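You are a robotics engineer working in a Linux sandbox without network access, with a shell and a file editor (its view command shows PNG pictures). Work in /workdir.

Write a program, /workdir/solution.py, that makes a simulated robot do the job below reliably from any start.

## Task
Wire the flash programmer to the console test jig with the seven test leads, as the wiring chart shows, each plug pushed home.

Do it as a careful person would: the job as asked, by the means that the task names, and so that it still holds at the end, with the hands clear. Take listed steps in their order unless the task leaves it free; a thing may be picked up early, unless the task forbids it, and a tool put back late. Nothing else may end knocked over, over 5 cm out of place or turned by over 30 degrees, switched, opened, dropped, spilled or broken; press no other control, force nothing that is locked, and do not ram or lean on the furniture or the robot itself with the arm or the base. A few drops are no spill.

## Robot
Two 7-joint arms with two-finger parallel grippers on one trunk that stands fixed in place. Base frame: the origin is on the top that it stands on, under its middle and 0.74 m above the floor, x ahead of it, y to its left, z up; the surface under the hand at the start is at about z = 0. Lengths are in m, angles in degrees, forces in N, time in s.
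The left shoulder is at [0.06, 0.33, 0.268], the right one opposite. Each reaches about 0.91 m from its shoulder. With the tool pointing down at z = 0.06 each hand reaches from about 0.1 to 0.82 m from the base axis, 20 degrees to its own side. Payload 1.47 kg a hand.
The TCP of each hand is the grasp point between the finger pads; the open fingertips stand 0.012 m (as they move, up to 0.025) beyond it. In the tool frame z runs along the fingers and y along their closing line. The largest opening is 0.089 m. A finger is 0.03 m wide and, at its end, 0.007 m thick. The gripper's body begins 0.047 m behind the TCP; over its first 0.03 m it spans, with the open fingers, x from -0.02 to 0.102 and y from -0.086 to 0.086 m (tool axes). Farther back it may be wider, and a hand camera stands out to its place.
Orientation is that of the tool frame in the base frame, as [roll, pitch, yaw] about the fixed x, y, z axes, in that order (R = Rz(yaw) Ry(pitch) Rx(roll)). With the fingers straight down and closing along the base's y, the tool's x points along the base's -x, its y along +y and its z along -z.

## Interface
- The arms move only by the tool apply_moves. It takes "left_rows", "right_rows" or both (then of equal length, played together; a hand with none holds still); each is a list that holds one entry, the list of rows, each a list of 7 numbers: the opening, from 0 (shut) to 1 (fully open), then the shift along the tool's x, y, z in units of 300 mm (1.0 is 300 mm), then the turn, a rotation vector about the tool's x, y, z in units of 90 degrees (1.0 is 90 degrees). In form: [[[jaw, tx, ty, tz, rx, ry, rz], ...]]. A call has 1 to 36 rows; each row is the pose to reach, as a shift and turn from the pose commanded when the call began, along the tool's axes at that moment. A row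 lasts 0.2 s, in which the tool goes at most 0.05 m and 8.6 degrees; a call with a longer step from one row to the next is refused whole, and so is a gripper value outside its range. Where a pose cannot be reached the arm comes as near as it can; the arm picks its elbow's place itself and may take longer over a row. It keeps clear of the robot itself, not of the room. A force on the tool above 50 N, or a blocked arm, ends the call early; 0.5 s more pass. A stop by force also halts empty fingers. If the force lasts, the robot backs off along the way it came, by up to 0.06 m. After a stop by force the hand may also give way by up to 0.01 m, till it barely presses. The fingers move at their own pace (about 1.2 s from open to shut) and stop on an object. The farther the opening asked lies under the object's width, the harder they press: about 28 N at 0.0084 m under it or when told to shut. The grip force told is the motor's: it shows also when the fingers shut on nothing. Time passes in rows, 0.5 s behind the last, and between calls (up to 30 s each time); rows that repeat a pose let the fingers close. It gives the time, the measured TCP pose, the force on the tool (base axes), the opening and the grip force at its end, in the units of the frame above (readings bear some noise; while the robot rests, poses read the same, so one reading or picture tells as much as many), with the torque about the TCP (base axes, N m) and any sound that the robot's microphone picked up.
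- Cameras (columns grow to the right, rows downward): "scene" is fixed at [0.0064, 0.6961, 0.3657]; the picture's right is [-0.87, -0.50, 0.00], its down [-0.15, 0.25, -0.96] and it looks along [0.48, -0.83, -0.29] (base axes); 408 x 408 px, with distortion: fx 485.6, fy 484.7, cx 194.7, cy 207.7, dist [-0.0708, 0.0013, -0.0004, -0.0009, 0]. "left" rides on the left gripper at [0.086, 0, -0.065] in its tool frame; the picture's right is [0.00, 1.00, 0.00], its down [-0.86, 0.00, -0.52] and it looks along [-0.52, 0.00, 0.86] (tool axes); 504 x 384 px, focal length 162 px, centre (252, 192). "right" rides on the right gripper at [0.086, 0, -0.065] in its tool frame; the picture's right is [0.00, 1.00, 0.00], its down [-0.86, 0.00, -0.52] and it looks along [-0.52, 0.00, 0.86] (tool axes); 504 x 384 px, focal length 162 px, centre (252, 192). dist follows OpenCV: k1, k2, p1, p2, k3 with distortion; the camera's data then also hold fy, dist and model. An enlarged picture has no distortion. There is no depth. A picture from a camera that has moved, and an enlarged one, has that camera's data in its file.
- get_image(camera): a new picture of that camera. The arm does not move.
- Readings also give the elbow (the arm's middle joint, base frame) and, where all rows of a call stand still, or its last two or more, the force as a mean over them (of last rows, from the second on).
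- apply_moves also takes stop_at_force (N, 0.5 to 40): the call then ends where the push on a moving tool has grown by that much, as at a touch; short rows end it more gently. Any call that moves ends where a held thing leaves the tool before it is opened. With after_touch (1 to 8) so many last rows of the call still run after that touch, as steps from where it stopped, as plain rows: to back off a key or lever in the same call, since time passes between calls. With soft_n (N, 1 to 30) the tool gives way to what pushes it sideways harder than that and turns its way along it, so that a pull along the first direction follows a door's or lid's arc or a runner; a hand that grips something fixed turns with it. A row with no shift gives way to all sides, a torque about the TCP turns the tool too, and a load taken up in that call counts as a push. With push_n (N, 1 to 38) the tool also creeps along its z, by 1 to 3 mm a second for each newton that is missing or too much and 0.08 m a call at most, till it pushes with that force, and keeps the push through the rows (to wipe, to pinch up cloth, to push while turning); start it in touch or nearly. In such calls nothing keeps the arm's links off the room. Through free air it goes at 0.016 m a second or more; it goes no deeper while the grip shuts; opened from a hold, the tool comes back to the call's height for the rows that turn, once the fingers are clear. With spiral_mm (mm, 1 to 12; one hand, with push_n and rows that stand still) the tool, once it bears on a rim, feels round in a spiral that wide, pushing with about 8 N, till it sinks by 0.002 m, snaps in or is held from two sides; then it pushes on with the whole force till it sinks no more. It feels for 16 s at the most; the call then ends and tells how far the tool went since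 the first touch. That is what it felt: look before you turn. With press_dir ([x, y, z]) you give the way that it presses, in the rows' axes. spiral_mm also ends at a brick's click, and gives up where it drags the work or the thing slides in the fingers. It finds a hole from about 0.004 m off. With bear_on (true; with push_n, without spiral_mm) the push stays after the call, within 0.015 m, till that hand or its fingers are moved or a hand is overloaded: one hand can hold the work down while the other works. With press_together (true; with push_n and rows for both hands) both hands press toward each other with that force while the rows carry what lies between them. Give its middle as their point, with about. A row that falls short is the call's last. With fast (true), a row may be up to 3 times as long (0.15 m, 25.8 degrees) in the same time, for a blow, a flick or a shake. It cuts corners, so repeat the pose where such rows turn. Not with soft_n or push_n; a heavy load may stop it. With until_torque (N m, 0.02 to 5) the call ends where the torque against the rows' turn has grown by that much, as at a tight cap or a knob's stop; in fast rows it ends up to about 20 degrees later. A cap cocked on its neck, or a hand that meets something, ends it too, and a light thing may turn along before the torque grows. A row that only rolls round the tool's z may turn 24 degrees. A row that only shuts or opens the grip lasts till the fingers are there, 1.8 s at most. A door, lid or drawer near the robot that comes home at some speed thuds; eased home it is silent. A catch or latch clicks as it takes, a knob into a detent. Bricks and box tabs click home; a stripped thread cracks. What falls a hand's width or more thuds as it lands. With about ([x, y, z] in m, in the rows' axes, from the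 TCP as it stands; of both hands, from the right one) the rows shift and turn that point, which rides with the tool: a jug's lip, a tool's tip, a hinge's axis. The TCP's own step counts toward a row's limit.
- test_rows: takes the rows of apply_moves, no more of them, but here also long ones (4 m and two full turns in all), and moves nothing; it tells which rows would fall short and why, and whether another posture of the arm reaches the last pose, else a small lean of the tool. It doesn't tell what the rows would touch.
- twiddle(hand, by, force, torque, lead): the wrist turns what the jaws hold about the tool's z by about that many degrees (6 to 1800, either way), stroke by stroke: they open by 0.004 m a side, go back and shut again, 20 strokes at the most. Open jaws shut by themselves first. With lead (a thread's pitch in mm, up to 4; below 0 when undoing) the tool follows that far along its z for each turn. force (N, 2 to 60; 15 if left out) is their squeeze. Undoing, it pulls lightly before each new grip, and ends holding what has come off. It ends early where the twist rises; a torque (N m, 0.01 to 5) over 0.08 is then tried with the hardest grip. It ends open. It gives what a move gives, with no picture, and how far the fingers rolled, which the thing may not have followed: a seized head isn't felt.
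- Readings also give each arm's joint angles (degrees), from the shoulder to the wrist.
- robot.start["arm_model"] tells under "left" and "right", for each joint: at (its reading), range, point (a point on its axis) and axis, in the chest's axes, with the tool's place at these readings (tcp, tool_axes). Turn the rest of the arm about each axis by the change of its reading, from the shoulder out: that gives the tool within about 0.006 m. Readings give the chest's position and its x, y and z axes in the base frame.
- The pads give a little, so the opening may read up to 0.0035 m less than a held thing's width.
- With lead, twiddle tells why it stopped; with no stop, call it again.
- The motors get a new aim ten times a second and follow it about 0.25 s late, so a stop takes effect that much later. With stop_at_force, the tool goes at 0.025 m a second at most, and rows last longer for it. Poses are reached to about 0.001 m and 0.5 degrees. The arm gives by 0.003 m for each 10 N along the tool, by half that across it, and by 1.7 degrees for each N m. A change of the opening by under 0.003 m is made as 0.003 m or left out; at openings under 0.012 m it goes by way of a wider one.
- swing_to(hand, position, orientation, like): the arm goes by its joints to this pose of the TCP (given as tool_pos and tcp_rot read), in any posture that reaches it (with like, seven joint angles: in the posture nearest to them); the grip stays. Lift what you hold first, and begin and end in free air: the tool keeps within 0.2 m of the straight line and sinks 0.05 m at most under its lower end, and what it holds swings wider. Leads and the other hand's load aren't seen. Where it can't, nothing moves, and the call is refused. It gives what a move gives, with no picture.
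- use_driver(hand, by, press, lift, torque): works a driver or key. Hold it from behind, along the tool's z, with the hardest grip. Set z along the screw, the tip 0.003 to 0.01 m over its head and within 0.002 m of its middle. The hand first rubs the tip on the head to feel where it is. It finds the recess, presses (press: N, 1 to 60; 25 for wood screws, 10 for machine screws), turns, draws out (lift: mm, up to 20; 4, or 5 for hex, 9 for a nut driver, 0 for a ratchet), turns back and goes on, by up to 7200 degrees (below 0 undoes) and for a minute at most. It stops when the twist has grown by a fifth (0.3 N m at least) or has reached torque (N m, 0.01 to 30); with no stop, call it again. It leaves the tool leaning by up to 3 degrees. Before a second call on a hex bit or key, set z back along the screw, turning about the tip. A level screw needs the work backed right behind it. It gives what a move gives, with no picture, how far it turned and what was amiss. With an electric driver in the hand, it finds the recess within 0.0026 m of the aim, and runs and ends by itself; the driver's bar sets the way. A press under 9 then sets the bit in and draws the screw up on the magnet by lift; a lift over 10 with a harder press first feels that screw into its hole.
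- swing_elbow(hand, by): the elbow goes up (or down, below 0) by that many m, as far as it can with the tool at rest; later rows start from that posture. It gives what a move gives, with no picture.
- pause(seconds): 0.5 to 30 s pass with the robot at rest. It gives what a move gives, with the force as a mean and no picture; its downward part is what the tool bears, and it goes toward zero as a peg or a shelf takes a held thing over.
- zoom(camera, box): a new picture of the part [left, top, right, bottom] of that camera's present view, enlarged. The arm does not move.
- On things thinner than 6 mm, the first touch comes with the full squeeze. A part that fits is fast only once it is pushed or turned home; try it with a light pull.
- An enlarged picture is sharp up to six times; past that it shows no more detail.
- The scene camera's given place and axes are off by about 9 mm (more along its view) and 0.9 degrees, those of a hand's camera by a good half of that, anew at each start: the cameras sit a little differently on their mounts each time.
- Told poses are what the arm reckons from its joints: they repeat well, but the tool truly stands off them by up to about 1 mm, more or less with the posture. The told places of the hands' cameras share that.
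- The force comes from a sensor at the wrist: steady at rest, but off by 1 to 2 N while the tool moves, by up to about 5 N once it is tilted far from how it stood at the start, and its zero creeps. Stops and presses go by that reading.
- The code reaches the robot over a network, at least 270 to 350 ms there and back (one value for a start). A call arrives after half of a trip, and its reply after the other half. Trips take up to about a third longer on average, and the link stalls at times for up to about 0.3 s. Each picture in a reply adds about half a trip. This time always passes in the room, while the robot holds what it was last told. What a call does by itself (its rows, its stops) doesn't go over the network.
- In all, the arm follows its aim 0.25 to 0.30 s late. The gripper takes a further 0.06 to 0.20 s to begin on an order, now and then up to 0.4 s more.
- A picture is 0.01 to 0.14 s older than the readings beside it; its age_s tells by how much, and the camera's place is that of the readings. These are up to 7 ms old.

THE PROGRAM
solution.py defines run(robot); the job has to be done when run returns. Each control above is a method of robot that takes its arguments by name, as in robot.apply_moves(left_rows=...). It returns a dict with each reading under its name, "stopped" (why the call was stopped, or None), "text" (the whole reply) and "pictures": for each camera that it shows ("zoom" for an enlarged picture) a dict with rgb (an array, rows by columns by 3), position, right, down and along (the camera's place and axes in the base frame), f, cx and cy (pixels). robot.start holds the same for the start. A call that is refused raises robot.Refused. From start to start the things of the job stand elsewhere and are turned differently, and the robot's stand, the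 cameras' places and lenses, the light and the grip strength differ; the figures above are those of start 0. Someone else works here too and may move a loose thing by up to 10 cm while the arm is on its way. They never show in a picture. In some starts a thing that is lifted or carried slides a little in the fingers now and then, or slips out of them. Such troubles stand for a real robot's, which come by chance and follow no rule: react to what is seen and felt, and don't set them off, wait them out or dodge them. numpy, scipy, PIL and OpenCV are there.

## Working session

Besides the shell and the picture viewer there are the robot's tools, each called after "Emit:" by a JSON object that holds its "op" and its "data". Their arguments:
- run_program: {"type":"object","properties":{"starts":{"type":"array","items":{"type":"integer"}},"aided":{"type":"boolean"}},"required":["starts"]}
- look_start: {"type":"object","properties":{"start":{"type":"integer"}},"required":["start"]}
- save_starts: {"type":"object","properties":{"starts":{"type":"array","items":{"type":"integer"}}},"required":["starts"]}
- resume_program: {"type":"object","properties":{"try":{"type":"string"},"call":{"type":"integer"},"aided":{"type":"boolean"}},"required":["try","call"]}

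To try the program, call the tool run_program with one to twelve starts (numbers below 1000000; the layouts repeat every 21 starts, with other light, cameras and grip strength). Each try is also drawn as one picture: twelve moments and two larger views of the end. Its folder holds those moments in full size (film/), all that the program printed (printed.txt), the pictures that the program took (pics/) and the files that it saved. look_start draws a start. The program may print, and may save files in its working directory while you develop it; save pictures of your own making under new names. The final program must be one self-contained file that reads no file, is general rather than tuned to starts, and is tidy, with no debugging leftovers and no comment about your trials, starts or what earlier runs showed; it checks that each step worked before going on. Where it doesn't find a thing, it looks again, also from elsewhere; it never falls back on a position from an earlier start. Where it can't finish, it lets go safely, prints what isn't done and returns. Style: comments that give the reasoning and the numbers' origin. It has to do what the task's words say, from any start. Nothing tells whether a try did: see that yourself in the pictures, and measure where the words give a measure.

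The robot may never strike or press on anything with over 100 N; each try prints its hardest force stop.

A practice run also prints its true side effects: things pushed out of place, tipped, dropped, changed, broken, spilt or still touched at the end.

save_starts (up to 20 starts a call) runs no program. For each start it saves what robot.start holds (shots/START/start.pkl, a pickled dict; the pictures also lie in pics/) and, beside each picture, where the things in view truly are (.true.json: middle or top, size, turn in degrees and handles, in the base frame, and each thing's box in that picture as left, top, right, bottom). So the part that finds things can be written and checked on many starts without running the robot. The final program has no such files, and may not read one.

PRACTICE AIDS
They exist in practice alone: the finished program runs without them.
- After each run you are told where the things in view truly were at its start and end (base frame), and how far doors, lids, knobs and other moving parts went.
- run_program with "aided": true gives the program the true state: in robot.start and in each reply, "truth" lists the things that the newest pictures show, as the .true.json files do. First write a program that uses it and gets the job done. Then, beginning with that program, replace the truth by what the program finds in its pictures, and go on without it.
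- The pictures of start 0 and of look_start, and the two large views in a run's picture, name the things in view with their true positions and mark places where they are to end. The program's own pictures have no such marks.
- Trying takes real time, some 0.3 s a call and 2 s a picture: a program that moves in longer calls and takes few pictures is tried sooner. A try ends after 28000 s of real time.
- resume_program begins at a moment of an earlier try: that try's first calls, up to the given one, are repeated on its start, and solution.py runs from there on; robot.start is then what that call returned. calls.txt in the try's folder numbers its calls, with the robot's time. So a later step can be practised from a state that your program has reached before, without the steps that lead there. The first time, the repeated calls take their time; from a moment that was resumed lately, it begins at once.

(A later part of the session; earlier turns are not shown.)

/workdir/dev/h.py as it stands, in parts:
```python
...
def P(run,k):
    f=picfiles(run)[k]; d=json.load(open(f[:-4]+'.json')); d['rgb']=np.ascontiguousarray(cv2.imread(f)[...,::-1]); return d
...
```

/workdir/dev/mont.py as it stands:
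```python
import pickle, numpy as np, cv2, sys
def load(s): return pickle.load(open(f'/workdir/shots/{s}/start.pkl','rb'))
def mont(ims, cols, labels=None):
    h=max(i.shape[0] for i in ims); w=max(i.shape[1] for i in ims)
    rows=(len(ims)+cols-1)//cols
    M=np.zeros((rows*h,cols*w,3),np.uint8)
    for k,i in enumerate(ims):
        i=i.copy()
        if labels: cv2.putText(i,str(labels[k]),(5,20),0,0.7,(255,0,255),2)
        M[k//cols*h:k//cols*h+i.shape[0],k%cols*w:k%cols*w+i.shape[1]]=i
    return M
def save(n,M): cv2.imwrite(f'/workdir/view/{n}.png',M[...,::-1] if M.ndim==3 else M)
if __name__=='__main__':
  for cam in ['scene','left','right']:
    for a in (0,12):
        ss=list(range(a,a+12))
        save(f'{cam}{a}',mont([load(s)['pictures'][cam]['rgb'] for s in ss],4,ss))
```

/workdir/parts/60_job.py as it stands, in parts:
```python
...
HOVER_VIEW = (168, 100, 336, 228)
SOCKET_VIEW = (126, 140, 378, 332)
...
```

Emit:
{"op": "run_program", "data": {"starts": [0,1,2,3,4,5,9,14]}}

```text
start 0: the program ran to its end; ended at 131 s after 68 calls; force stops 0; side effects: none; picture: runs/010_start0/film.png
truly, at the start (base frame, m): black test lead middle [0.336, -0.068, 0.002]; black test plug middle [0.335, 0.162, 0.006], turned 96.0 degrees; black test plug middle [0.335, -0.298, 0.006], turned 73.0 degrees; red test lead middle [0.223, 0.019, 0.003]; red test plug middle [0.285, 0.241, 0.006], turned 34.0 degrees; orange test lead middle [0.4, -0.096, 0.002]; orange test plug middle [0.407, 0.134, 0.006], turned 85.0 degrees; orange test plug middle [0.392, -0.326, 0.006], turned 99.0 degrees; yellow test lead middle [0.286, -0.173, 0.002]; yellow test plug middle [0.317, 0.055, 0.006], turned 61.0 degrees; yellow test plug middle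 [0.256, -0.401, 0.006], turned 83.0 degrees; green test lead middle [0.201, -0.125, 0.002]; green test plug middle [0.21, 0.101, 0.006], turned 106.0 degrees; blue test lead middle [0.366, -0.102, 0.002]; blue test plug middle [0.368, 0.128, 0.006], turned 102.0 degrees; blue test plug middle [0.363, -0.332, 0.006], turned 83.0 degrees
truly, at the end (base frame, m): black test lead middle [0.322, -0.07, 0.002]; black test plug middle [0.335, 0.158, 0.006], turned 83.0 degrees; black test plug middle [0.335, -0.298, 0.006], turned 75.0 degrees; red test lead middle [0.223, 0.019, 0.003]; red test plug middle [0.285, 0.241, 0.006], turned 34.0 degrees; red test plug middle [0.17, -0.203, 0.006], turned 131.0 degrees; orange test lead middle [0.264, -0.057, 0.005]; orange test plug middle [0.292, 0.092, 0.006], turned 0.0 degrees; orange test plug middle [0.368, -0.252, 0.006], turned 125.0 degrees; yellow test lead middle [0.286, -0.173, 0.002]; yellow test plug middle [0.317, 0.055, 0.006], turned 121.0 degrees; yellow test plug middle [0.256, -0.401, 0.006], turned 82.0 degrees; green test lead middle [0.201, -0.125, 0.002]; green test plug middle [0.21, 0.101, 0.006], turned 106.0 degrees; green test plug middle [0.199, -0.352, 0.006], turned 89.0 degrees; blue test lead middle [0.358, -0.099, 0.002]
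Not done: red in the programmer, red in the jig, orange in the programmer, orange in the jig, yellow in the programmer, yellow in the jig, green in the programmer, green in the jig, blue in the programmer, blue in the jig, black in the programmer, black in the jig, white in the programmer, white in the jig

start 1: the program ran to its end; ended at 193 s after 95 calls; force stops 0; side effects: none; picture: runs/010_start1/film.png
truly, at the start (base frame, m): black test lead middle [0.335, 0.032, 0.002]; black test plug middle [0.335, 0.262, 0.006], turned 96.0 degrees; black test plug middle [0.335, -0.198, 0.006], turned 73.0 degrees; red test lead middle [0.31, -0.122, 0.002]; red test plug middle [0.321, 0.108, 0.006], turned 81.0 degrees; red test plug middle [0.3, -0.352, 0.006], turned 95.0 degrees; orange test lead middle [0.389, 0.075, 0.002]; orange test plug middle [0.395, 0.305, 0.006], turned 89.0 degrees; orange test plug middle [0.384, -0.154, 0.006], turned 98.0 degrees; yellow test lead middle [0.263, -0.033, 0.002]; yellow test plug middle [0.274, 0.188, 0.006], turned 67.0 degrees; yellow test plug middle [0.265, -0.254, 0.006], turned 90.0 degrees; green test lead middle [0.172, 0.048, 0.002]; green test plug middle [0.161, 0.277, 0.006], turned 111.0 degrees; green test plug middle [0.184, -0.182, 0.006], turned 97.0 degrees; blue test lead middle [0.403, 0.004, 0.002]
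truly, at the end (base frame, m): black test lead middle [0.333, 0.032, 0.002]; black test plug middle [0.335, 0.262, 0.006], turned -139.0 degrees; black test plug middle [0.335, -0.198, 0.006], turned -83.0 degrees; red test lead middle [0.31, -0.122, 0.002]; red test plug middle [0.321, 0.108, 0.006], turned -106.0 degrees; red test plug middle [0.3, -0.352, 0.006], turned 90.0 degrees; orange test lead middle [0.358, 0.053, 0.01]; orange test plug middle [0.445, 0.185, 0.03], turned -165.0 degrees; orange test plug middle [0.385, -0.154, 0.006], turned 143.0 degrees; yellow test lead middle [0.263, -0.033, 0.002]; yellow test plug middle [0.274, 0.188, 0.006], turned 67.0 degrees; yellow test plug middle [0.265, -0.254, 0.006], turned 90.0 degrees; green test lead middle [0.172, 0.048, 0.002]; green test plug middle [0.161, 0.277, 0.006], turned 111.0 degrees; green test plug middle [0.184, -0.182, 0.006], turned 97.0 degrees; blue test lead middle [0.382, -0.012, 0.004]
Not done: red in the programmer, red in the jig, orange in the jig, yellow in the programmer, yellow in the jig, green in the programmer, green in the jig, blue in the programmer, blue in the jig, black in the programmer, black in the jig, white in the programmer, white in the jig

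start 2: the program ran to its end; ended at 123 s after 63 calls; force stops 0; side effects: none; picture: runs/010_start2/film.png
truly, at the start (base frame, m): black test lead middle [0.314, -0.01, 0.002]; black test plug middle [0.303, 0.22, 0.006], turned 97.0 degrees; black test plug middle [0.324, -0.24, 0.006], turned 76.0 degrees; red test lead middle [0.195, 0.013, 0.002]; red test plug middle [0.155, 0.233, 0.006], turned 109.0 degrees; red test plug middle [0.238, -0.21, 0.006], turned 99.0 degrees; orange test lead middle [0.416, -0.149, 0.003]; orange test plug middle [0.4, 0.08, 0.006], turned 94.0 degrees; orange test plug middle [0.431, -0.379, 0.006], turned 117.0 degrees; yellow test lead middle [0.275, -0.119, 0.002]; yellow test plug middle [0.272, 0.11, 0.006], turned 80.0 degrees; yellow test plug middle [0.272, -0.348, 0.006], turned 83.0 degrees; green test lead middle [0.17, -0.038, 0.003]; green test plug middle [0.191, 0.189, 0.006], turned 82.0 degrees; green test plug middle [0.153, -0.266, 0.006], turned 85.0 degrees; blue test lead middle [0.393, -0.052, 0.002]
truly, at the end (base frame, m): black test lead middle [0.314, -0.01, 0.002]; black test plug middle [0.303, 0.22, 0.006], turned 97.0 degrees; black test plug middle [0.324, -0.24, 0.006], turned 76.0 degrees; red test lead middle [0.195, 0.013, 0.002]; red test plug middle [0.155, 0.233, 0.006], turned 109.0 degrees; red test plug middle [0.238, -0.21, 0.006], turned 99.0 degrees; orange test lead middle [0.388, -0.128, 0.003]; orange test plug middle [0.362, 0.069, 0.006], turned 135.0 degrees; orange test plug middle [0.431, -0.339, 0.006], turned 138.0 degrees; yellow test lead middle [0.275, -0.119, 0.002]; yellow test plug middle [0.272, 0.11, 0.006], turned 80.0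 degrees; yellow test plug middle [0.272, -0.348, 0.006], turned 83.0 degrees; green test lead middle [0.17, -0.038, 0.003]; green test plug middle [0.191, 0.189, 0.006], turned 82.0 degrees; green test plug middle [0.153, -0.266, 0.006], turned 85.0 degrees; blue test lead middle [0.393, -0.052, 0.002]
Not done: red in the programmer, red in the jig, orange in the programmer, orange in the jig, yellow in the programmer, yellow in the jig, green in the programmer, green in the jig, blue in the programmer, blue in the jig, black in the programmer, black in the jig, white in the programmer, white in the jig

start 3: the program ran to its end; ended at 228 s after 115 calls; force stops 0; side effects: none; picture: runs/010_start3/film.png
truly, at the start (base frame, m): black test lead middle [0.255, 0.069, 0.002]; black test plug middle [0.226, 0.297, 0.006], turned 123.0 degrees; black test plug middle [0.297, -0.157, 0.006], turned 46.0 degrees; red test lead middle [0.17, -0.088, 0.002]; red test plug middle [0.182, 0.142, 0.006], turned 80.0 degrees; red test plug middle [0.16, -0.317, 0.006], turned 70.0 degrees; orange test lead middle [0.354, -0.034, 0.002]; orange test plug middle [0.364, 0.196, 0.006], turned 84.0 degrees; orange test plug middle [0.344, -0.264, 0.006], turned 98.0 degrees; yellow test lead middle [0.274, -0.151, 0.002]; yellow test plug middle [0.214, 0.07, 0.006], turned 99.0 degrees; yellow test plug middle [0.338, -0.371, 0.006], turned -81.0 degrees; green test lead middle [0.102, 0.026, 0.002]; green test plug middle [0.179, -0.191, 0.006], turned 111.0 degrees; blue test lead middle [0.319, -0.06, 0.003]; blue test plug middle [0.324, 0.17, 0.006], turned -155.0 degrees
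truly, at the end (base frame, m): black test lead middle [0.255, 0.069, 0.002]; black test plug middle [0.226, 0.297, 0.006], turned 107.0 degrees; black test plug middle [0.297, -0.157, 0.006], turned 100.0 degrees; red test lead middle [0.169, -0.088, 0.002]; red test plug middle [0.182, 0.142, 0.006], turned -134.0 degrees; red test plug middle [0.16, -0.317, 0.006], turned 64.0 degrees; orange test lead middle [0.225, 0.016, 0.004]; orange test plug middle [0.313, 0.095, 0.007], turned -42.0 degrees; orange test plug middle [0.26, -0.174, 0.006], turned 116.0 degrees; yellow test lead middle [0.271, -0.098, 0.007]; yellow test plug middle [0.187, 0.069, 0.006], turned 20.0 degrees; yellow test plug middle [0.375, -0.09, 0.03], turned -54.0 degrees; green test lead middle [0.102, 0.026, 0.002]; green test plug middle [0.035, 0.246, 0.006], turned 149.0 degrees; green test plug middle [0.179, -0.191, 0.006], turned 111.0 degrees; blue test lead middle [0.312, -0.06, 0.004]
Not done: red in the programmer, red in the jig, orange in the programmer, orange in the jig, yellow in the programmer, green in the programmer, green in the jig, blue in the programmer, blue in the jig, black in the programmer, black in the jig, white in the programmer, white in the jig

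start 4: the program ran to its end; ended at 167 s after 90 calls; force stops 0; side effects: none; picture: runs/010_start4/film.png
truly, at the start (base frame, m): black test lead middle [0.372, 0.013, 0.003]; black test plug middle [0.396, 0.239, 0.006], turned 54.0 degrees; black test plug middle [0.346, -0.214, 0.006], turned 83.0 degrees; red test lead middle [0.285, -0.168, 0.002]; red test plug middle [0.247, 0.059, 0.006], turned 94.0 degrees; red test plug middle [0.324, -0.394, 0.006], turned 104.0 degrees; orange test lead middle [0.368, 0.008, 0.002]; orange test plug middle [0.349, 0.237, 0.006], turned 97.0 degrees; orange test plug middle [0.385, -0.221, 0.006], turned 106.0 degrees; yellow test lead middle [0.213, -0.027, 0.002]; yellow test plug middle [0.252, 0.199, 0.006], turned 68.0 degrees; yellow test plug middle [0.173, -0.252, 0.006], turned 73.0 degrees; green test lead middle [0.192, -0.12, 0.003]; green test plug middle [0.158, 0.106, 0.006], turned 137.0 degrees; green test plug middle [0.227, -0.347, 0.006], turned 121.0 degrees; blue test lead middle [0.406, -0.076, 0.002]
truly, at the end (base frame, m): black test lead middle [0.371, 0.013, 0.003]; black test plug middle [0.397, 0.241, 0.006], turned 28.0 degrees; black test plug middle [0.346, -0.215, 0.006], turned 139.0 degrees; red test lead middle [0.285, -0.168, 0.002]; red test plug middle [0.247, 0.059, 0.006], turned 96.0 degrees; red test plug middle [0.324, -0.394, 0.006], turned 104.0 degrees; orange test lead middle [0.367, 0.008, 0.002]; orange test plug middle [0.349, 0.237, 0.006], turned 89.0 degrees; orange test plug middle [0.385, -0.221, 0.006], turned 92.0 degrees; yellow test lead middle [0.213, -0.027, 0.002]; yellow test plug middle [0.252, 0.199, 0.006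], turned 68.0 degrees; yellow test plug middle [0.173, -0.252, 0.006], turned 73.0 degrees; green test lead middle [0.192, -0.12, 0.003]; green test plug middle [0.158, 0.106, 0.006], turned 137.0 degrees; green test plug middle [0.227, -0.347, 0.006], turned 121.0 degrees; blue test lead middle [0.338, -0.091, 0.004]
Not done: red in the programmer, red in the jig, orange in the programmer, orange in the jig, yellow in the programmer, yellow in the jig, green in the programmer, green in the jig, blue in the programmer, blue in the jig, black in the programmer, black in the jig, white in the programmer, white in the jig

start 5: the program ran to its end; ended at 142 s after 78 calls; force stops 0; side effects: none; picture: runs/010_start5/film.png
truly, at the start (base frame, m): black test lead middle [0.303, 0.053, 0.002]; black test plug middle [0.324, 0.283, 0.006], turned 90.0 degrees; black test plug middle [0.283, -0.176, 0.006], turned 64.0 degrees; red test lead middle [0.176, -0.088, 0.003]; red test plug middle [0.186, 0.135, 0.006], turned 67.0 degrees; red test plug middle [0.168, -0.314, 0.006], turned 115.0 degrees; orange test lead middle [0.363, 0.038, 0.002]; orange test plug middle [0.357, 0.268, 0.006], turned 88.0 degrees; orange test plug middle [0.368, -0.192, 0.006], turned 102.0 degrees; yellow test lead middle [0.267, -0.153, 0.002]; yellow test plug middle [0.267, 0.077, 0.006], turned -80.0 degrees; yellow test plug middle [0.28, -0.383, 0.006], turned -52.0 degrees; green test lead middle [0.2, 0.059, 0.002]; green test plug middle [0.245, 0.281, 0.006], turned 98.0 degrees; green test plug middle [0.15, -0.159, 0.006], turned 64.0 degrees; blue test lead middle [0.319, -0.094, 0.002]
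truly, at the end (base frame, m): black test lead middle [0.303, 0.053, 0.002]; black test plug middle [0.324, 0.283, 0.006], turned 95.0 degrees; black test plug middle [0.283, -0.176, 0.006], turned 36.0 degrees; red test lead middle [0.176, -0.088, 0.003]; red test plug middle [0.186, 0.135, 0.006], turned 67.0 degrees; red test plug middle [0.168, -0.314, 0.006], turned 115.0 degrees; orange test lead middle [0.277, -0.138, 0.006]; orange test plug middle [0.336, 0.057, 0.006], turned 61.0 degrees; orange test plug middle [0.365, -0.322, 0.006], turned 131.0 degrees; yellow test lead middle [0.267, -0.153, 0.002]; yellow test plug middle [0.267, 0.077, 0.006], turned -85.0 degrees; yellow test plug middle [0.28, -0.383, 0.006], turned -35.0 degrees; green test lead middle [0.2, 0.059, 0.002]; green test plug middle [0.245, 0.281, 0.006], turned 98.0 degrees; green test plug middle [0.15, -0.159, 0.006], turned 64.0 degrees; blue test lead middle [0.316, -0.094, 0.002]
Not done: red in the programmer, red in the jig, orange in the programmer, orange in the jig, yellow in the programmer, yellow in the jig, green in the programmer, green in the jig, blue in the programmer, blue in the jig, black in the programmer, black in the jig, white in the programmer, white in the jig

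start 9: the program ran to its end; ended at 116 s after 60 calls; force stops 0; side effects: none; picture: runs/010_start9/film.png
truly, at the start (base frame, m): black test lead middle [0.335, 0.032, 0.002]; black test plug middle [0.335, 0.262, 0.006], turned 98.0 degrees; black test plug middle [0.335, -0.198, 0.006], turned 72.0 degrees; red test lead middle [0.213, 0.123, 0.003]; red test plug middle [0.233, 0.352, 0.006], turned 93.0 degrees; red test plug middle [0.193, -0.106, 0.006], turned 85.0 degrees; orange test lead middle [0.426, -0.035, 0.003]; orange test plug middle [0.421, 0.194, 0.006], turned 94.0 degrees; orange test plug middle [0.414, -0.263, 0.006], turned 118.0 degrees; yellow test lead middle [0.264, -0.008, 0.002]; yellow test plug middle [0.267, 0.222, 0.006], turned 68.0 degrees; yellow test plug middle [0.262, -0.238, 0.006], turned 91.0 degrees; green test lead middle [0.192, -0.014, 0.002]; green test plug middle [0.169, 0.215, 0.006], turned 124.0 degrees; green test plug middle [0.213, -0.243, 0.006], turned 176.0 degrees; blue test lead middle [0.424, 0.04, 0.004]
truly, at the end (base frame, m): black test lead middle [0.335, 0.032, 0.002]; black test plug middle [0.335, 0.262, 0.006], turned 98.0 degrees; black test plug middle [0.335, -0.198, 0.006], turned 72.0 degrees; red test lead middle [0.213, 0.123, 0.003]; red test plug middle [0.233, 0.352, 0.006], turned 93.0 degrees; red test plug middle [0.193, -0.106, 0.006], turned 85.0 degrees; orange test lead middle [0.426, -0.035, 0.003]; orange test plug middle [0.421, 0.194, 0.006], turned 94.0 degrees; orange test plug middle [0.414, -0.263, 0.006], turned 118.0 degrees; yellow test lead middle [0.264, -0.008, 0.002]; yellow test plug middle [0.267, 0.222, 0.006], turned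 68.0 degrees; yellow test plug middle [0.262, -0.238, 0.006], turned 91.0 degrees; green test lead middle [0.192, -0.014, 0.002]; green test plug middle [0.169, 0.215, 0.006], turned 124.0 degrees; green test plug middle [0.213, -0.243, 0.006], turned 176.0 degrees; blue test lead middle [0.424, 0.04, 0.004]
Not done: red in the programmer, red in the jig, orange in the programmer, orange in the jig, yellow in the programmer, yellow in the jig, green in the programmer, green in the jig, blue in the programmer, blue in the jig, black in the programmer, black in the jig, white in the programmer, white in the jig

start 14: the program ran to its end; ended at 162 s after 78 calls; force stops 0; side effects: none; picture: runs/010_start14/film.png
truly, at the start (base frame, m): black test lead middle [0.288, -0.085, 0.002]; black test plug middle [0.289, 0.145, 0.006], turned 103.0 degrees; black test plug middle [0.287, -0.315, 0.006], turned 72.0 degrees; red test lead middle [0.202, -0.15, 0.003]; red test plug middle [0.202, 0.077, 0.007], turned -4.0 degrees; red test plug middle [0.208, -0.378, 0.006], turned 151.0 degrees; orange test lead middle [0.309, -0.001, 0.003]; orange test plug middle [0.26, 0.224, 0.006], turned -36.0 degrees; orange test plug middle [0.371, -0.223, 0.006], turned 111.0 degrees; yellow test lead middle [0.202, -0.069, 0.003]; yellow test plug middle [0.193, 0.16, 0.006], turned -55.0 degrees; yellow test plug middle [0.217, -0.296, 0.006], turned 101.0 degrees; blue test lead middle [0.348, -0.118, 0.002]; blue test plug middle [0.364, 0.111, 0.006], turned 98.0 degrees; blue test plug middle [0.331, -0.348, 0.006], turned 53.0 degrees; white test lead middle [0.255, -0.076, 0.002]
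truly, at the end (base frame, m): black test lead middle [0.185, -0.035, 0.004]; black test plug middle [0.276, 0.127, 0.006], turned 31.0 degrees; black test plug middle [0.268, -0.22, 0.006], turned 110.0 degrees; red test lead middle [0.154, -0.11, 0.004]; red test plug middle [0.128, 0.112, 0.006], turned 68.0 degrees; red test plug middle [0.206, -0.333, 0.006], turned -124.0 degrees; orange test lead middle [0.196, 0.046, 0.004]; orange test plug middle [0.289, 0.096, 0.006], turned 7.0 degrees; orange test plug middle [0.305, -0.087, 0.006], turned 132.0 degrees; yellow test lead middle [0.142, -0.032, 0.003]; yellow test plug middle [0.176, 0.17, 0.006], turned 176.0 degrees; yellow test plug middle [0.203, -0.25, 0.006], turned 111.0 degrees; green test lead middle [0.12, -0.062, 0.002]; green test plug middle [0.085, 0.165, 0.006], turned 117.0 degrees; green test plug middle [0.155, -0.29, 0.006], turned 103.0 degrees; blue test lead middle [0.315, -0.106, 0.002]
Not done: red in the programmer, red in the jig, orange in the programmer, orange in the jig, yellow in the programmer, yellow in the jig, green in the programmer, green in the jig, blue in the programmer, blue in the jig, black in the programmer, black in the jig, white in the programmer, white in the jig
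```

```bash
cd /workdir; cat > lg.sh <<'E'
#!/bin/sh
# compact log
grep -v "^  #\|cand\|plan\|^follow\|^chart\|^SURVEY\|^hover\|^CAL" runs/$1/log.txt | sed 's/np.float64//g; s/np.float32//g; s/array//g; s/\([0-9]\.[0-9]\{4\}\)[0-9]*/\1/g; s/  */ /g; s/np\.//g; s/, 0.0055//g' | cut -c1-${2:-150}
E
chmod +x lg.sh; for s in 0 1 3; do echo == $s; ./lg.sh 010_start$s; done
```

```text
== 0
MOVED? jig 0.5067 [0.0011 0.0002 0. ]
STEP connect left (([0.408 , 0.131 ]), (90.0), 'orange')
 no grasp orange [0.4076 0.1313 0.0055] covered False crowded True reach 0.1705
grasp None
PRINT Trying again: from close by, the orange plug does not lie free
MOVED? jig 0.5043 [0.001 0.0003 0. ]
STEP connect right (([ 0.394 , -0.325 ]), (270.0), 'orange')
grasp Grasp(middle=([ 0.3923, -0.3242]), yaw=(268.0817), roll=10, depth=0.0236, flat=True_)
PRINT Trying again: the jig is not where it was
MOVED? jig 0.3563 [ 0.099 -0.0118 28.5 ]
STEP connect right (([ 0.382 , -0.284 ]), (324.0), 'orange')
 no grasp orange [ 0.381 -0.2845 0.0055] covered True crowded True reach 0.0943
grasp None
PRINT Trying again: from close by, the orange plug does not lie free
MOVED? jig 0.3587 [ 0.0604 -0.0416 22.5 ]
STEP draw left (([0.408 , 0.076 ]), (90.0), ([0.24 , 0.09 ]), 'orange')
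cable 0.8963 [0.408 0.076 0.0055] 90.0000
MOVED? jig 0.3483 [ 0.0557 -0.0429 22.5 ]
PRINT Not done: red in the programmer, red in the jig, orange in the programmer, orange in the jig, yellow in the programmer, yellow in the jig, green
== 1
STEP connect left (([0.414 , 0.229 ]), (90.0), 'blue')
grasp Grasp(middle=([0.4176, 0.2302]), yaw=(86.4498), roll=-10, depth=0.0236, flat=True_)
PRINT Trying again: the programmer is not where it was
STEP connect left (([0.43 , 0.112 ]), (6.0), 'blue')
grasp Grasp(middle=([0.4289, 0.1125]), yaw=(8.2995), roll=0, depth=0.0211, flat=False_)
put down Grasp(middle=([0.36 , 0.15 ]), yaw=(90.0), roll=0, depth=0.0211, flat=True) 0.6464
STEP connect left (([0.395 , 0.304 ]), (90.0), 'orange')
grasp Grasp(middle=([0.3959, 0.3029]), yaw=(88.7067), roll=0, depth=0.0211, flat=True_)
refine programmer [0.4554 0.1549 0.1375] [-0.0002 0. -0.035 ] [0.4563 0.1403 0.1417 0.2443]
entry 0.0010 0.0062 -0.0004 0.0005 [-5.35 0.31 0.67]
push 0.0175 0.0129 [-14.52 0.25 10.15] snap
STEP connect right (([ 0.39 , -0.262 ]), (234.0), 'blue')
grasp Grasp(middle=([ 0.3907, -0.2626]), yaw=(234.0823), roll=0, depth=0.0211, flat=True_)
refine jig [ 0.4557 -0.1142 -0.2691] [-0.0004 -0.0001 -0.0186] [0.2831 0.1118 0.1322 0.2611]
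entry 0.0010 0.0070 0.0003 0.0003 [-3.52 -1.89 0.6 ]
push 0.0175 0.0099 [-17.33 -3.12 12.22] 
push 0.0200 0.0105 [-21.48 -5.42 15.98] 
push 0.0225 0.0125 [-23.42 -5.48 17.27] 
put down Grasp(middle=([ 0.36 , -0.11 ]), yaw=(-90.0), roll=0, depth=0.0211, flat=True) 0.7001
PRINT Not done: red in the programmer, red in the jig, orange in the jig, yellow in the programmer, yellow in the jig, green in the programmer, green 
== 3
STEP connect left (([0.3642, 0.193 ]), (84.0), 'orange')
grasp Grasp(middle=([0.3635, 0.1938]), yaw=(87.9825), roll=0, depth=0.0211, flat=True_)
refine programmer [ 0.4042 0.1047 -0.0355] [-0.0002 -0.0001 0.0379] [0.0413 0.0886 0.0493]
entry 0.0010 0.0049 -0.0004 -0.0001 [-5.99 -0.14 1.44]
push 0.0175 0.0106 [-18.13 2.66 13.78] 
push 0.0200 0.0109 [-23. 2.24 18.07] 
push 0.0225 0.0119 [-25.78 3.28 21.03] 
put down Grasp(middle=([0.32 , 0.21 ]), yaw=(30.0), roll=0, depth=0.0211, flat=True) 0.6978
STEP connect right (([ 0.339 , -0.21 ]), (282.0), 'orange')
grasp Grasp(middle=([ 0.3386, -0.2101]), yaw=(278.9531), roll=10, depth=0.0236, flat=True_)
refine jig [ 0.379 -0.1499 -5.9429] [ 0.0001 0.0002 -0.0347] [0.3732 0.1467 0.4589]
entry 0.0010 0.0070 0.0004 -0.0001 [-3.38 1.6 -1.13]
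push 0.0175 0.0103 [-19.6 3.75 12.83] 
push 0.0200 0.0109 [-23.33 4.03 17.01] 
push 0.0225 0.0121 [-25.93 2.38 20.02] 
put down Grasp(middle=([ 0.26 , -0.17 ]), yaw=(-75.0), roll=0, depth=0.0236, flat=True) 0.6729
STEP connect right (([ 0.3386, -0.3709]), (288.0), 'yellow')
grasp Grasp(middle=([ 0.3373, -0.3691]), yaw=(285.0562), roll=0, depth=0.0211, flat=True_)
refine jig [ 0.379 -0.1503 -6.3051] [-0. -0.0004 -0.3622] [0.045 0.0212 0.0274]
entry 0.0010 0.0071 -0.0000 -0.0001 [-3.27 0.01 -1.27]
push 0.0175 0.0140 [-10.83 -2. 8.48] snap
STEP connect left (([0.336 , 0.247 ]), (66.0), 'orange')
grasp Grasp(middle=([0.3358, 0.2472]), yaw=(70.0808), roll=0, depth=0.0211, flat=True_)
refine programmer [0.403 0.1045 0.6186] [-0.0012 -0.0002 0.6542] [0.1222 0.0498 0.1645]
entry 0.0010 0.0062 -0.0004 0.0002 [-3.35 0.77 -0.46]
push 0.0175 0.0097 [-19.5 2.68 14.21] 
push 0.0200 0.0102 [-22.8 3.05 16.61] 
push 0.0225 0.0117 [-26.38 3.68 20.07] 
put down Grasp(middle=([0.29 , 0.09 ]), yaw=(60.0), roll=0, depth=0.0211, flat=True) 0.6601
PRINT Not done: red in the programmer, red in the jig, orange in the programmer, orange in the jig, yellow in the programmer, green in the programmer,
```

```bash
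cd /workdir && for s in 2 4 5 9 14; do echo == $s; ./lg.sh 010_start$s 130 | grep -v "Not done"; done; grep -B3 -A3 "^push 0.0225" runs/010_start3/log.txt | cut -c1-200 | head -16
```

```text
== 2
STEP connect right (([ 0.4322, -0.379 ]), (276.0), 'orange')
 no grasp orange [ 0.431 -0.3772 0.0055] covered False crowded True reach 0.1439
grasp None
PRINT Trying again: from close by, the orange plug does not lie free
MOVED? jig 0.4790 [ 0.0007 -0.0006 0. ]
STEP connect left (([0.401 , 0.078 ]), (90.0), 'orange')
PRINT Trying again: the orange plug is no longer there
MOVED? jig 0.4791 [ 0.0007 -0.0006 0. ]
STEP connect left (([0.401 , 0.077 ]), (90.0), 'orange')
PRINT Trying again: the orange plug is no longer there
MOVED? jig 0.4776 [ 0.0007 -0.0006 0. ]
STEP draw right (([ 0.4099, -0.0589]), (-98.9999), ([ 0.37 , -0.05 ]), 'orange')
cable 0.8740 [ 0.4104 -0.059 0.0055] -99.0000
MOVED? jig 0.4911 [ 0.0007 -0.0004 0. ]
== 4
STEP connect right (([ 0.408 , -0.303 ]), (270.0), 'blue')
grasp Grasp(middle=([ 0.4076, -0.3031]), yaw=(270.7520), roll=10, depth=0.0236, flat=True_)
refine jig [ 0.4441 -0.2064 -2.1762] [ 0.0004 0.0001 -0.0318] [0.4439 0.2493 0.3399 0.33 ]
entry 0.0010 0.0070 0.0000 0.0002 [-3.16 -0.73 -0.54]
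push 0.0175 0.0102 [-19.52 -0.35 13.22] 
push 0.0200 0.0109 [-22.87 -0.33 16.37] 
push 0.0225 0.0125 [-24.18 -0.31 16.81] 
put down Grasp(middle=([ 0.36 , -0.26 ]), yaw=(-30.0), roll=0, depth=0.0236, flat=True) 0.7516
MOVED? jig 0.5377 [ 0.0002 -0.0002 0. ]
STEP connect left (([0.405 , 0.153 ]), (78.0), 'blue')
 no grasp blue [0.4057 0.1544 0.0055] covered False crowded True reach 0.1577
grasp None
PRINT Trying again: from close by, the blue plug does not lie free
MOVED? jig 0.5365 [ 0.0002 -0.0001 0. ]
STEP connect right (([ 0.36 , -0.261 ]), (318.0), 'blue')
grasp Grasp(middle=([ 0.36 , -0.2617]), yaw=(320.1138), roll=0, depth=0.0211, flat=True_)
refine jig [ 0.4441 -0.2064 -2.1829] [-0. -0. -0.0066] [0.2784 0.1679 0.1908 0.242 ]
entry 0.0010 0.0075 0.0002 0.0005 [-3.87 -0.58 0.64]
push 0.0175 0.0106 [-19.22 0.28 11.42] 
push 0.0200 0.0112 [-23.52 0.11 15.29] 
push 0.0225 0.0132 [-24.32 -0.55 17.09] 
put down Grasp(middle=([ 0.35 , -0.29 ]), yaw=(-30.0), roll=0, depth=0.0211, flat=True) 0.6580
MOVED? jig 0.5557 [0. 0.0004 0. ]
STEP connect left (([0.403 , 0.122 ]), (72.0), 'blue')
 no grasp blue [0.4036 0.1234 0.0055] covered True crowded True reach 0.1709
grasp None
PRINT Trying again: from close by, the blue plug does not lie free
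MOVED? jig 0.5338 [ 0.0003 -0.0003 0. ]
== 5
STEP connect right (([ 0.369 , -0.188 ]), (270.0), 'orange')
grasp Grasp(middle=([ 0.3678, -0.1892]), yaw=(272.4403), roll=10, depth=0.0236, flat=True_)
refine jig [ 0.405 -0.164 0.2147] [ 0.0001 0.0002 -0.1404] [0.3348 0.1079 0.4155]
entry 0.0010 0.0062 -0.0001 0.0003 [-3.61 -1. 0.38]
push 0.0175 0.0090 [-22.34 -1.59 15.69] 
push 0.0200 0.0092 [-25.8 -2.37 19.44] 
push 0.0225 0.0103 [-29.74 -2.36 22.36] 
put down Grasp(middle=([ 0.36 , -0.34 ]), yaw=(-30.0), roll=0, depth=0.0236, flat=True) 0.5112
STEP connect right (([ 0.3627, -0.341 ]), (330.0), 'orange')
 no grasp orange [ 0.3606 -0.3409 0.0055] covered False crowded True reach 0.0708
grasp None
PRINT Trying again: from close by, the orange plug does not lie free
STEP connect left (([0.3362, 0.082 ]), (84.0), 'orange')
 no grasp orange [0.3375 0.0845 0.0055] covered True crowded True reach 0.1405
grasp None
PRINT Trying again: from close by, the orange plug does not lie free
STEP draw right (([ 0.2999, -0.2089]), (-95.9999), ([ 0.26 , -0.2 ]), 'orange')
cable 0.8837 [ 0.2989 -0.2088 0.0055] -96.0000
== 9
 no grasp blue [ 0.4144 -0.18 0.0055] covered False crowded False reach 0.1547
STEP draw left (([0.4091, 0.075 ]), (80.9999), ([ 0.12 , -0.01 ]), 'blue')
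cable 0.0041 [0.411 0.0747 0.0055] 81.0000
PRINT Trying again: the blue cable is no longer there
 no grasp blue [ 0.4144 -0.18 0.0055] covered False crowded False reach 0.1547
STEP draw left (([0.4087, 0.0574]), (87.0000), ([ 0.17 , -0.03 ]), 'blue')
cable 0.0031 [0.4077 0.0574 0.0055] 90.0000
PRINT Trying again: the blue cable is no longer there
 no grasp blue [ 0.4144 -0.18 0.0055] covered False crowded False reach 0.1547
STEP draw left (([0.4127, 0.0925]), (76.4989), ([ 0.14 , -0.01 ]), 'blue')
cable 0.0044 [0.4132 0.0924 0.0055] 76.4990
PRINT Trying again: the blue cable is no longer there
 no grasp blue [ 0.4144 -0.18 0.0055] covered False crowded False reach 0.1547
STEP draw left (([0.4095, 0.0754]), (80.9999), ([ 0.12 , -0.01 ]), 'blue')
cable 0.0154 [0.411 0.0752 0.0055] 81.0000
PRINT Trying again: the blue cable is no longer there
== 14
 no grasp orange [ 0.3706 -0.2199 0.0055] covered False crowded False reach 0.0996
STEP connect left (([0.259 , 0.222 ]), (102.0), 'orange')
grasp Grasp(middle=([0.2587, 0.2218]), yaw=(98.5654), roll=0, depth=0.0211, flat=True_)
refine programmer [0.404 0.0556 0.0828] [ 0.0001 -0.0001 0.058 ] [0.2022 0.0221 0.1935]
entry 0.0010 0.0074 0.0003 0.0005 [-3.73 0.3 1.12]
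push 0.0175 0.0103 [-17.65 2.2 13.42] 
push 0.0200 0.0109 [-23.23 3.25 17.94] 
push 0.0225 0.0113 [-27.61 4.59 21.32] 
put down Grasp(middle=([0.32 , 0.09 ]), yaw=(75.0), roll=0, depth=0.0211, flat=True) 0.7582
 no grasp orange [ 0.367 -0.213 0.0055] covered False crowded False reach 0.0985
STEP connect left (([0.325 , 0.087 ]), (30.0), 'orange')
 no grasp orange [0.325 0.0888 0.0055] covered False crowded True reach 0.1284
grasp None
PRINT Trying again: from close by, the orange plug does not lie free
 no grasp orange [ 0.367 -0.213 0.0055] covered False crowded False reach 0.0985
STEP draw right (([ 0.3147, -0.0437]), (-42.7799), ([0.18 , 0.04 ]), 'orange')
cable 0.7663 [ 0.3143 -0.0441 0.0055] -45.7800
STEP connect left (([0.364 , 0.11 ]), (78.0), 'blue')
 no grasp blue [0.3622 0.1102 0.0055] covered False crowded True reach 0.1437
grasp None
PRINT Trying again: from close by, the blue plug does not lie free
  #40 apply l t=71.0 real=161 cpu 0.0 [0.3816, 0.1352, 0.0488] [179.7, -0.8, 179.5] F [-23.0, 2.24, 18.07] w 0.0112 el 0.2981 j7 -148.5000 
push 0.0200 0.0109 [-23.     2.24  18.07] 
  #41 apply l t=72.7 real=165 cpu 0.0 [0.3826, 0.135, 0.0478] [179.7, -1.1, 179.5] F [-25.78, 3.28, 21.03] w 0.0112 el 0.2978 j7 -148.7000 
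push 0.0225 0.0119 [-25.78   3.28  21.03] 
  #42 pic 17 left [199, 196, 305, 276] cpu 0.0
  #43 apply l t=76.2 real=178 cpu 0.0 [0.3579, 0.1351, 0.05] [-179.9, 0.2, 179.8] F [0.0, 0.5, -0.2] w 0.0108 el 0.3020 j7 -147.3000 
put down Grasp(middle=array([0.32  , 0.21  , 0.0055]), yaw=np.float64(30.0), roll=0, depth=0.0211, flat=True) 0.6978
--
  #61 apply r t=116.7 real=304 cpu 0.0 [0.3534, -0.1781, 0.0516] [-179.7, -1.0, 174.6] F [-23.33, 4.03, 17.01] w 0.0108 el -0.3129 j7 -148.9000 
push 0.0200 0.0109 [-23.33   4.03  17.01] 
  #62 apply r t=118.4 real=309 cpu 0.0 [0.3546, -0.178, 0.0507] [-179.5, -1.3, 174.6] F [-25.93, 2.38, 20.02] w 0.0108 el -0.3130 j7 -149.0000 
push 0.0225 0.0121 [-25.93   2.38  20.02] 
  #63 pic 24 right [199, 196, 305, 276] cpu 0.0
  #64 apply r t=122.0 real=323 cpu 0.0 [0.3304, -0.176, 0.0529] [-180.0, 0.0, 174.1] F [0.1, 0.2, -0.2] w 0.0112 el -0.3200 j7 -146.8000 
put down Grasp(middle=array([ 0.26  , -0.17  ,  0.0055]), yaw=np.float64(-75.0), roll=0, depth=0.0236, flat=True) 0.6729
--
```

```bash
cd /workdir && cat >> dev/h.py <<'E'
def pics_of(run,box):
    return [(int(l.split()[2]),l.split()[3]) for l in open(f'/workdir/runs/{run}/log.txt') if ' pic ' in l and str(list(box)) in l]
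E
python -c "
from dev.h import *
ims=[P('010_start3',k)['rgb'] for k in (13,14,15,16,17,24)]
a=pics_of('010_start0',HOVER_VIEW); b=pics_of('010_start0',SOCKET_VIEW); c=pics_of('010_start9',HOVER_VIEW); d=pics_of('010_start1',SOCKET_VIEW)
ims+=[P('010_start0',a[0][0])['rgb'],P('010_start0',b[0][0])['rgb'],P('010_start9',c[0][0])['rgb'],P('010_start1',d[0][0])['rgb'],P('010_start0',11)['rgb'],P('010_start0',12)['rgb']]
save('a',mont(ims,3))
"
```

```text
(no output)
```

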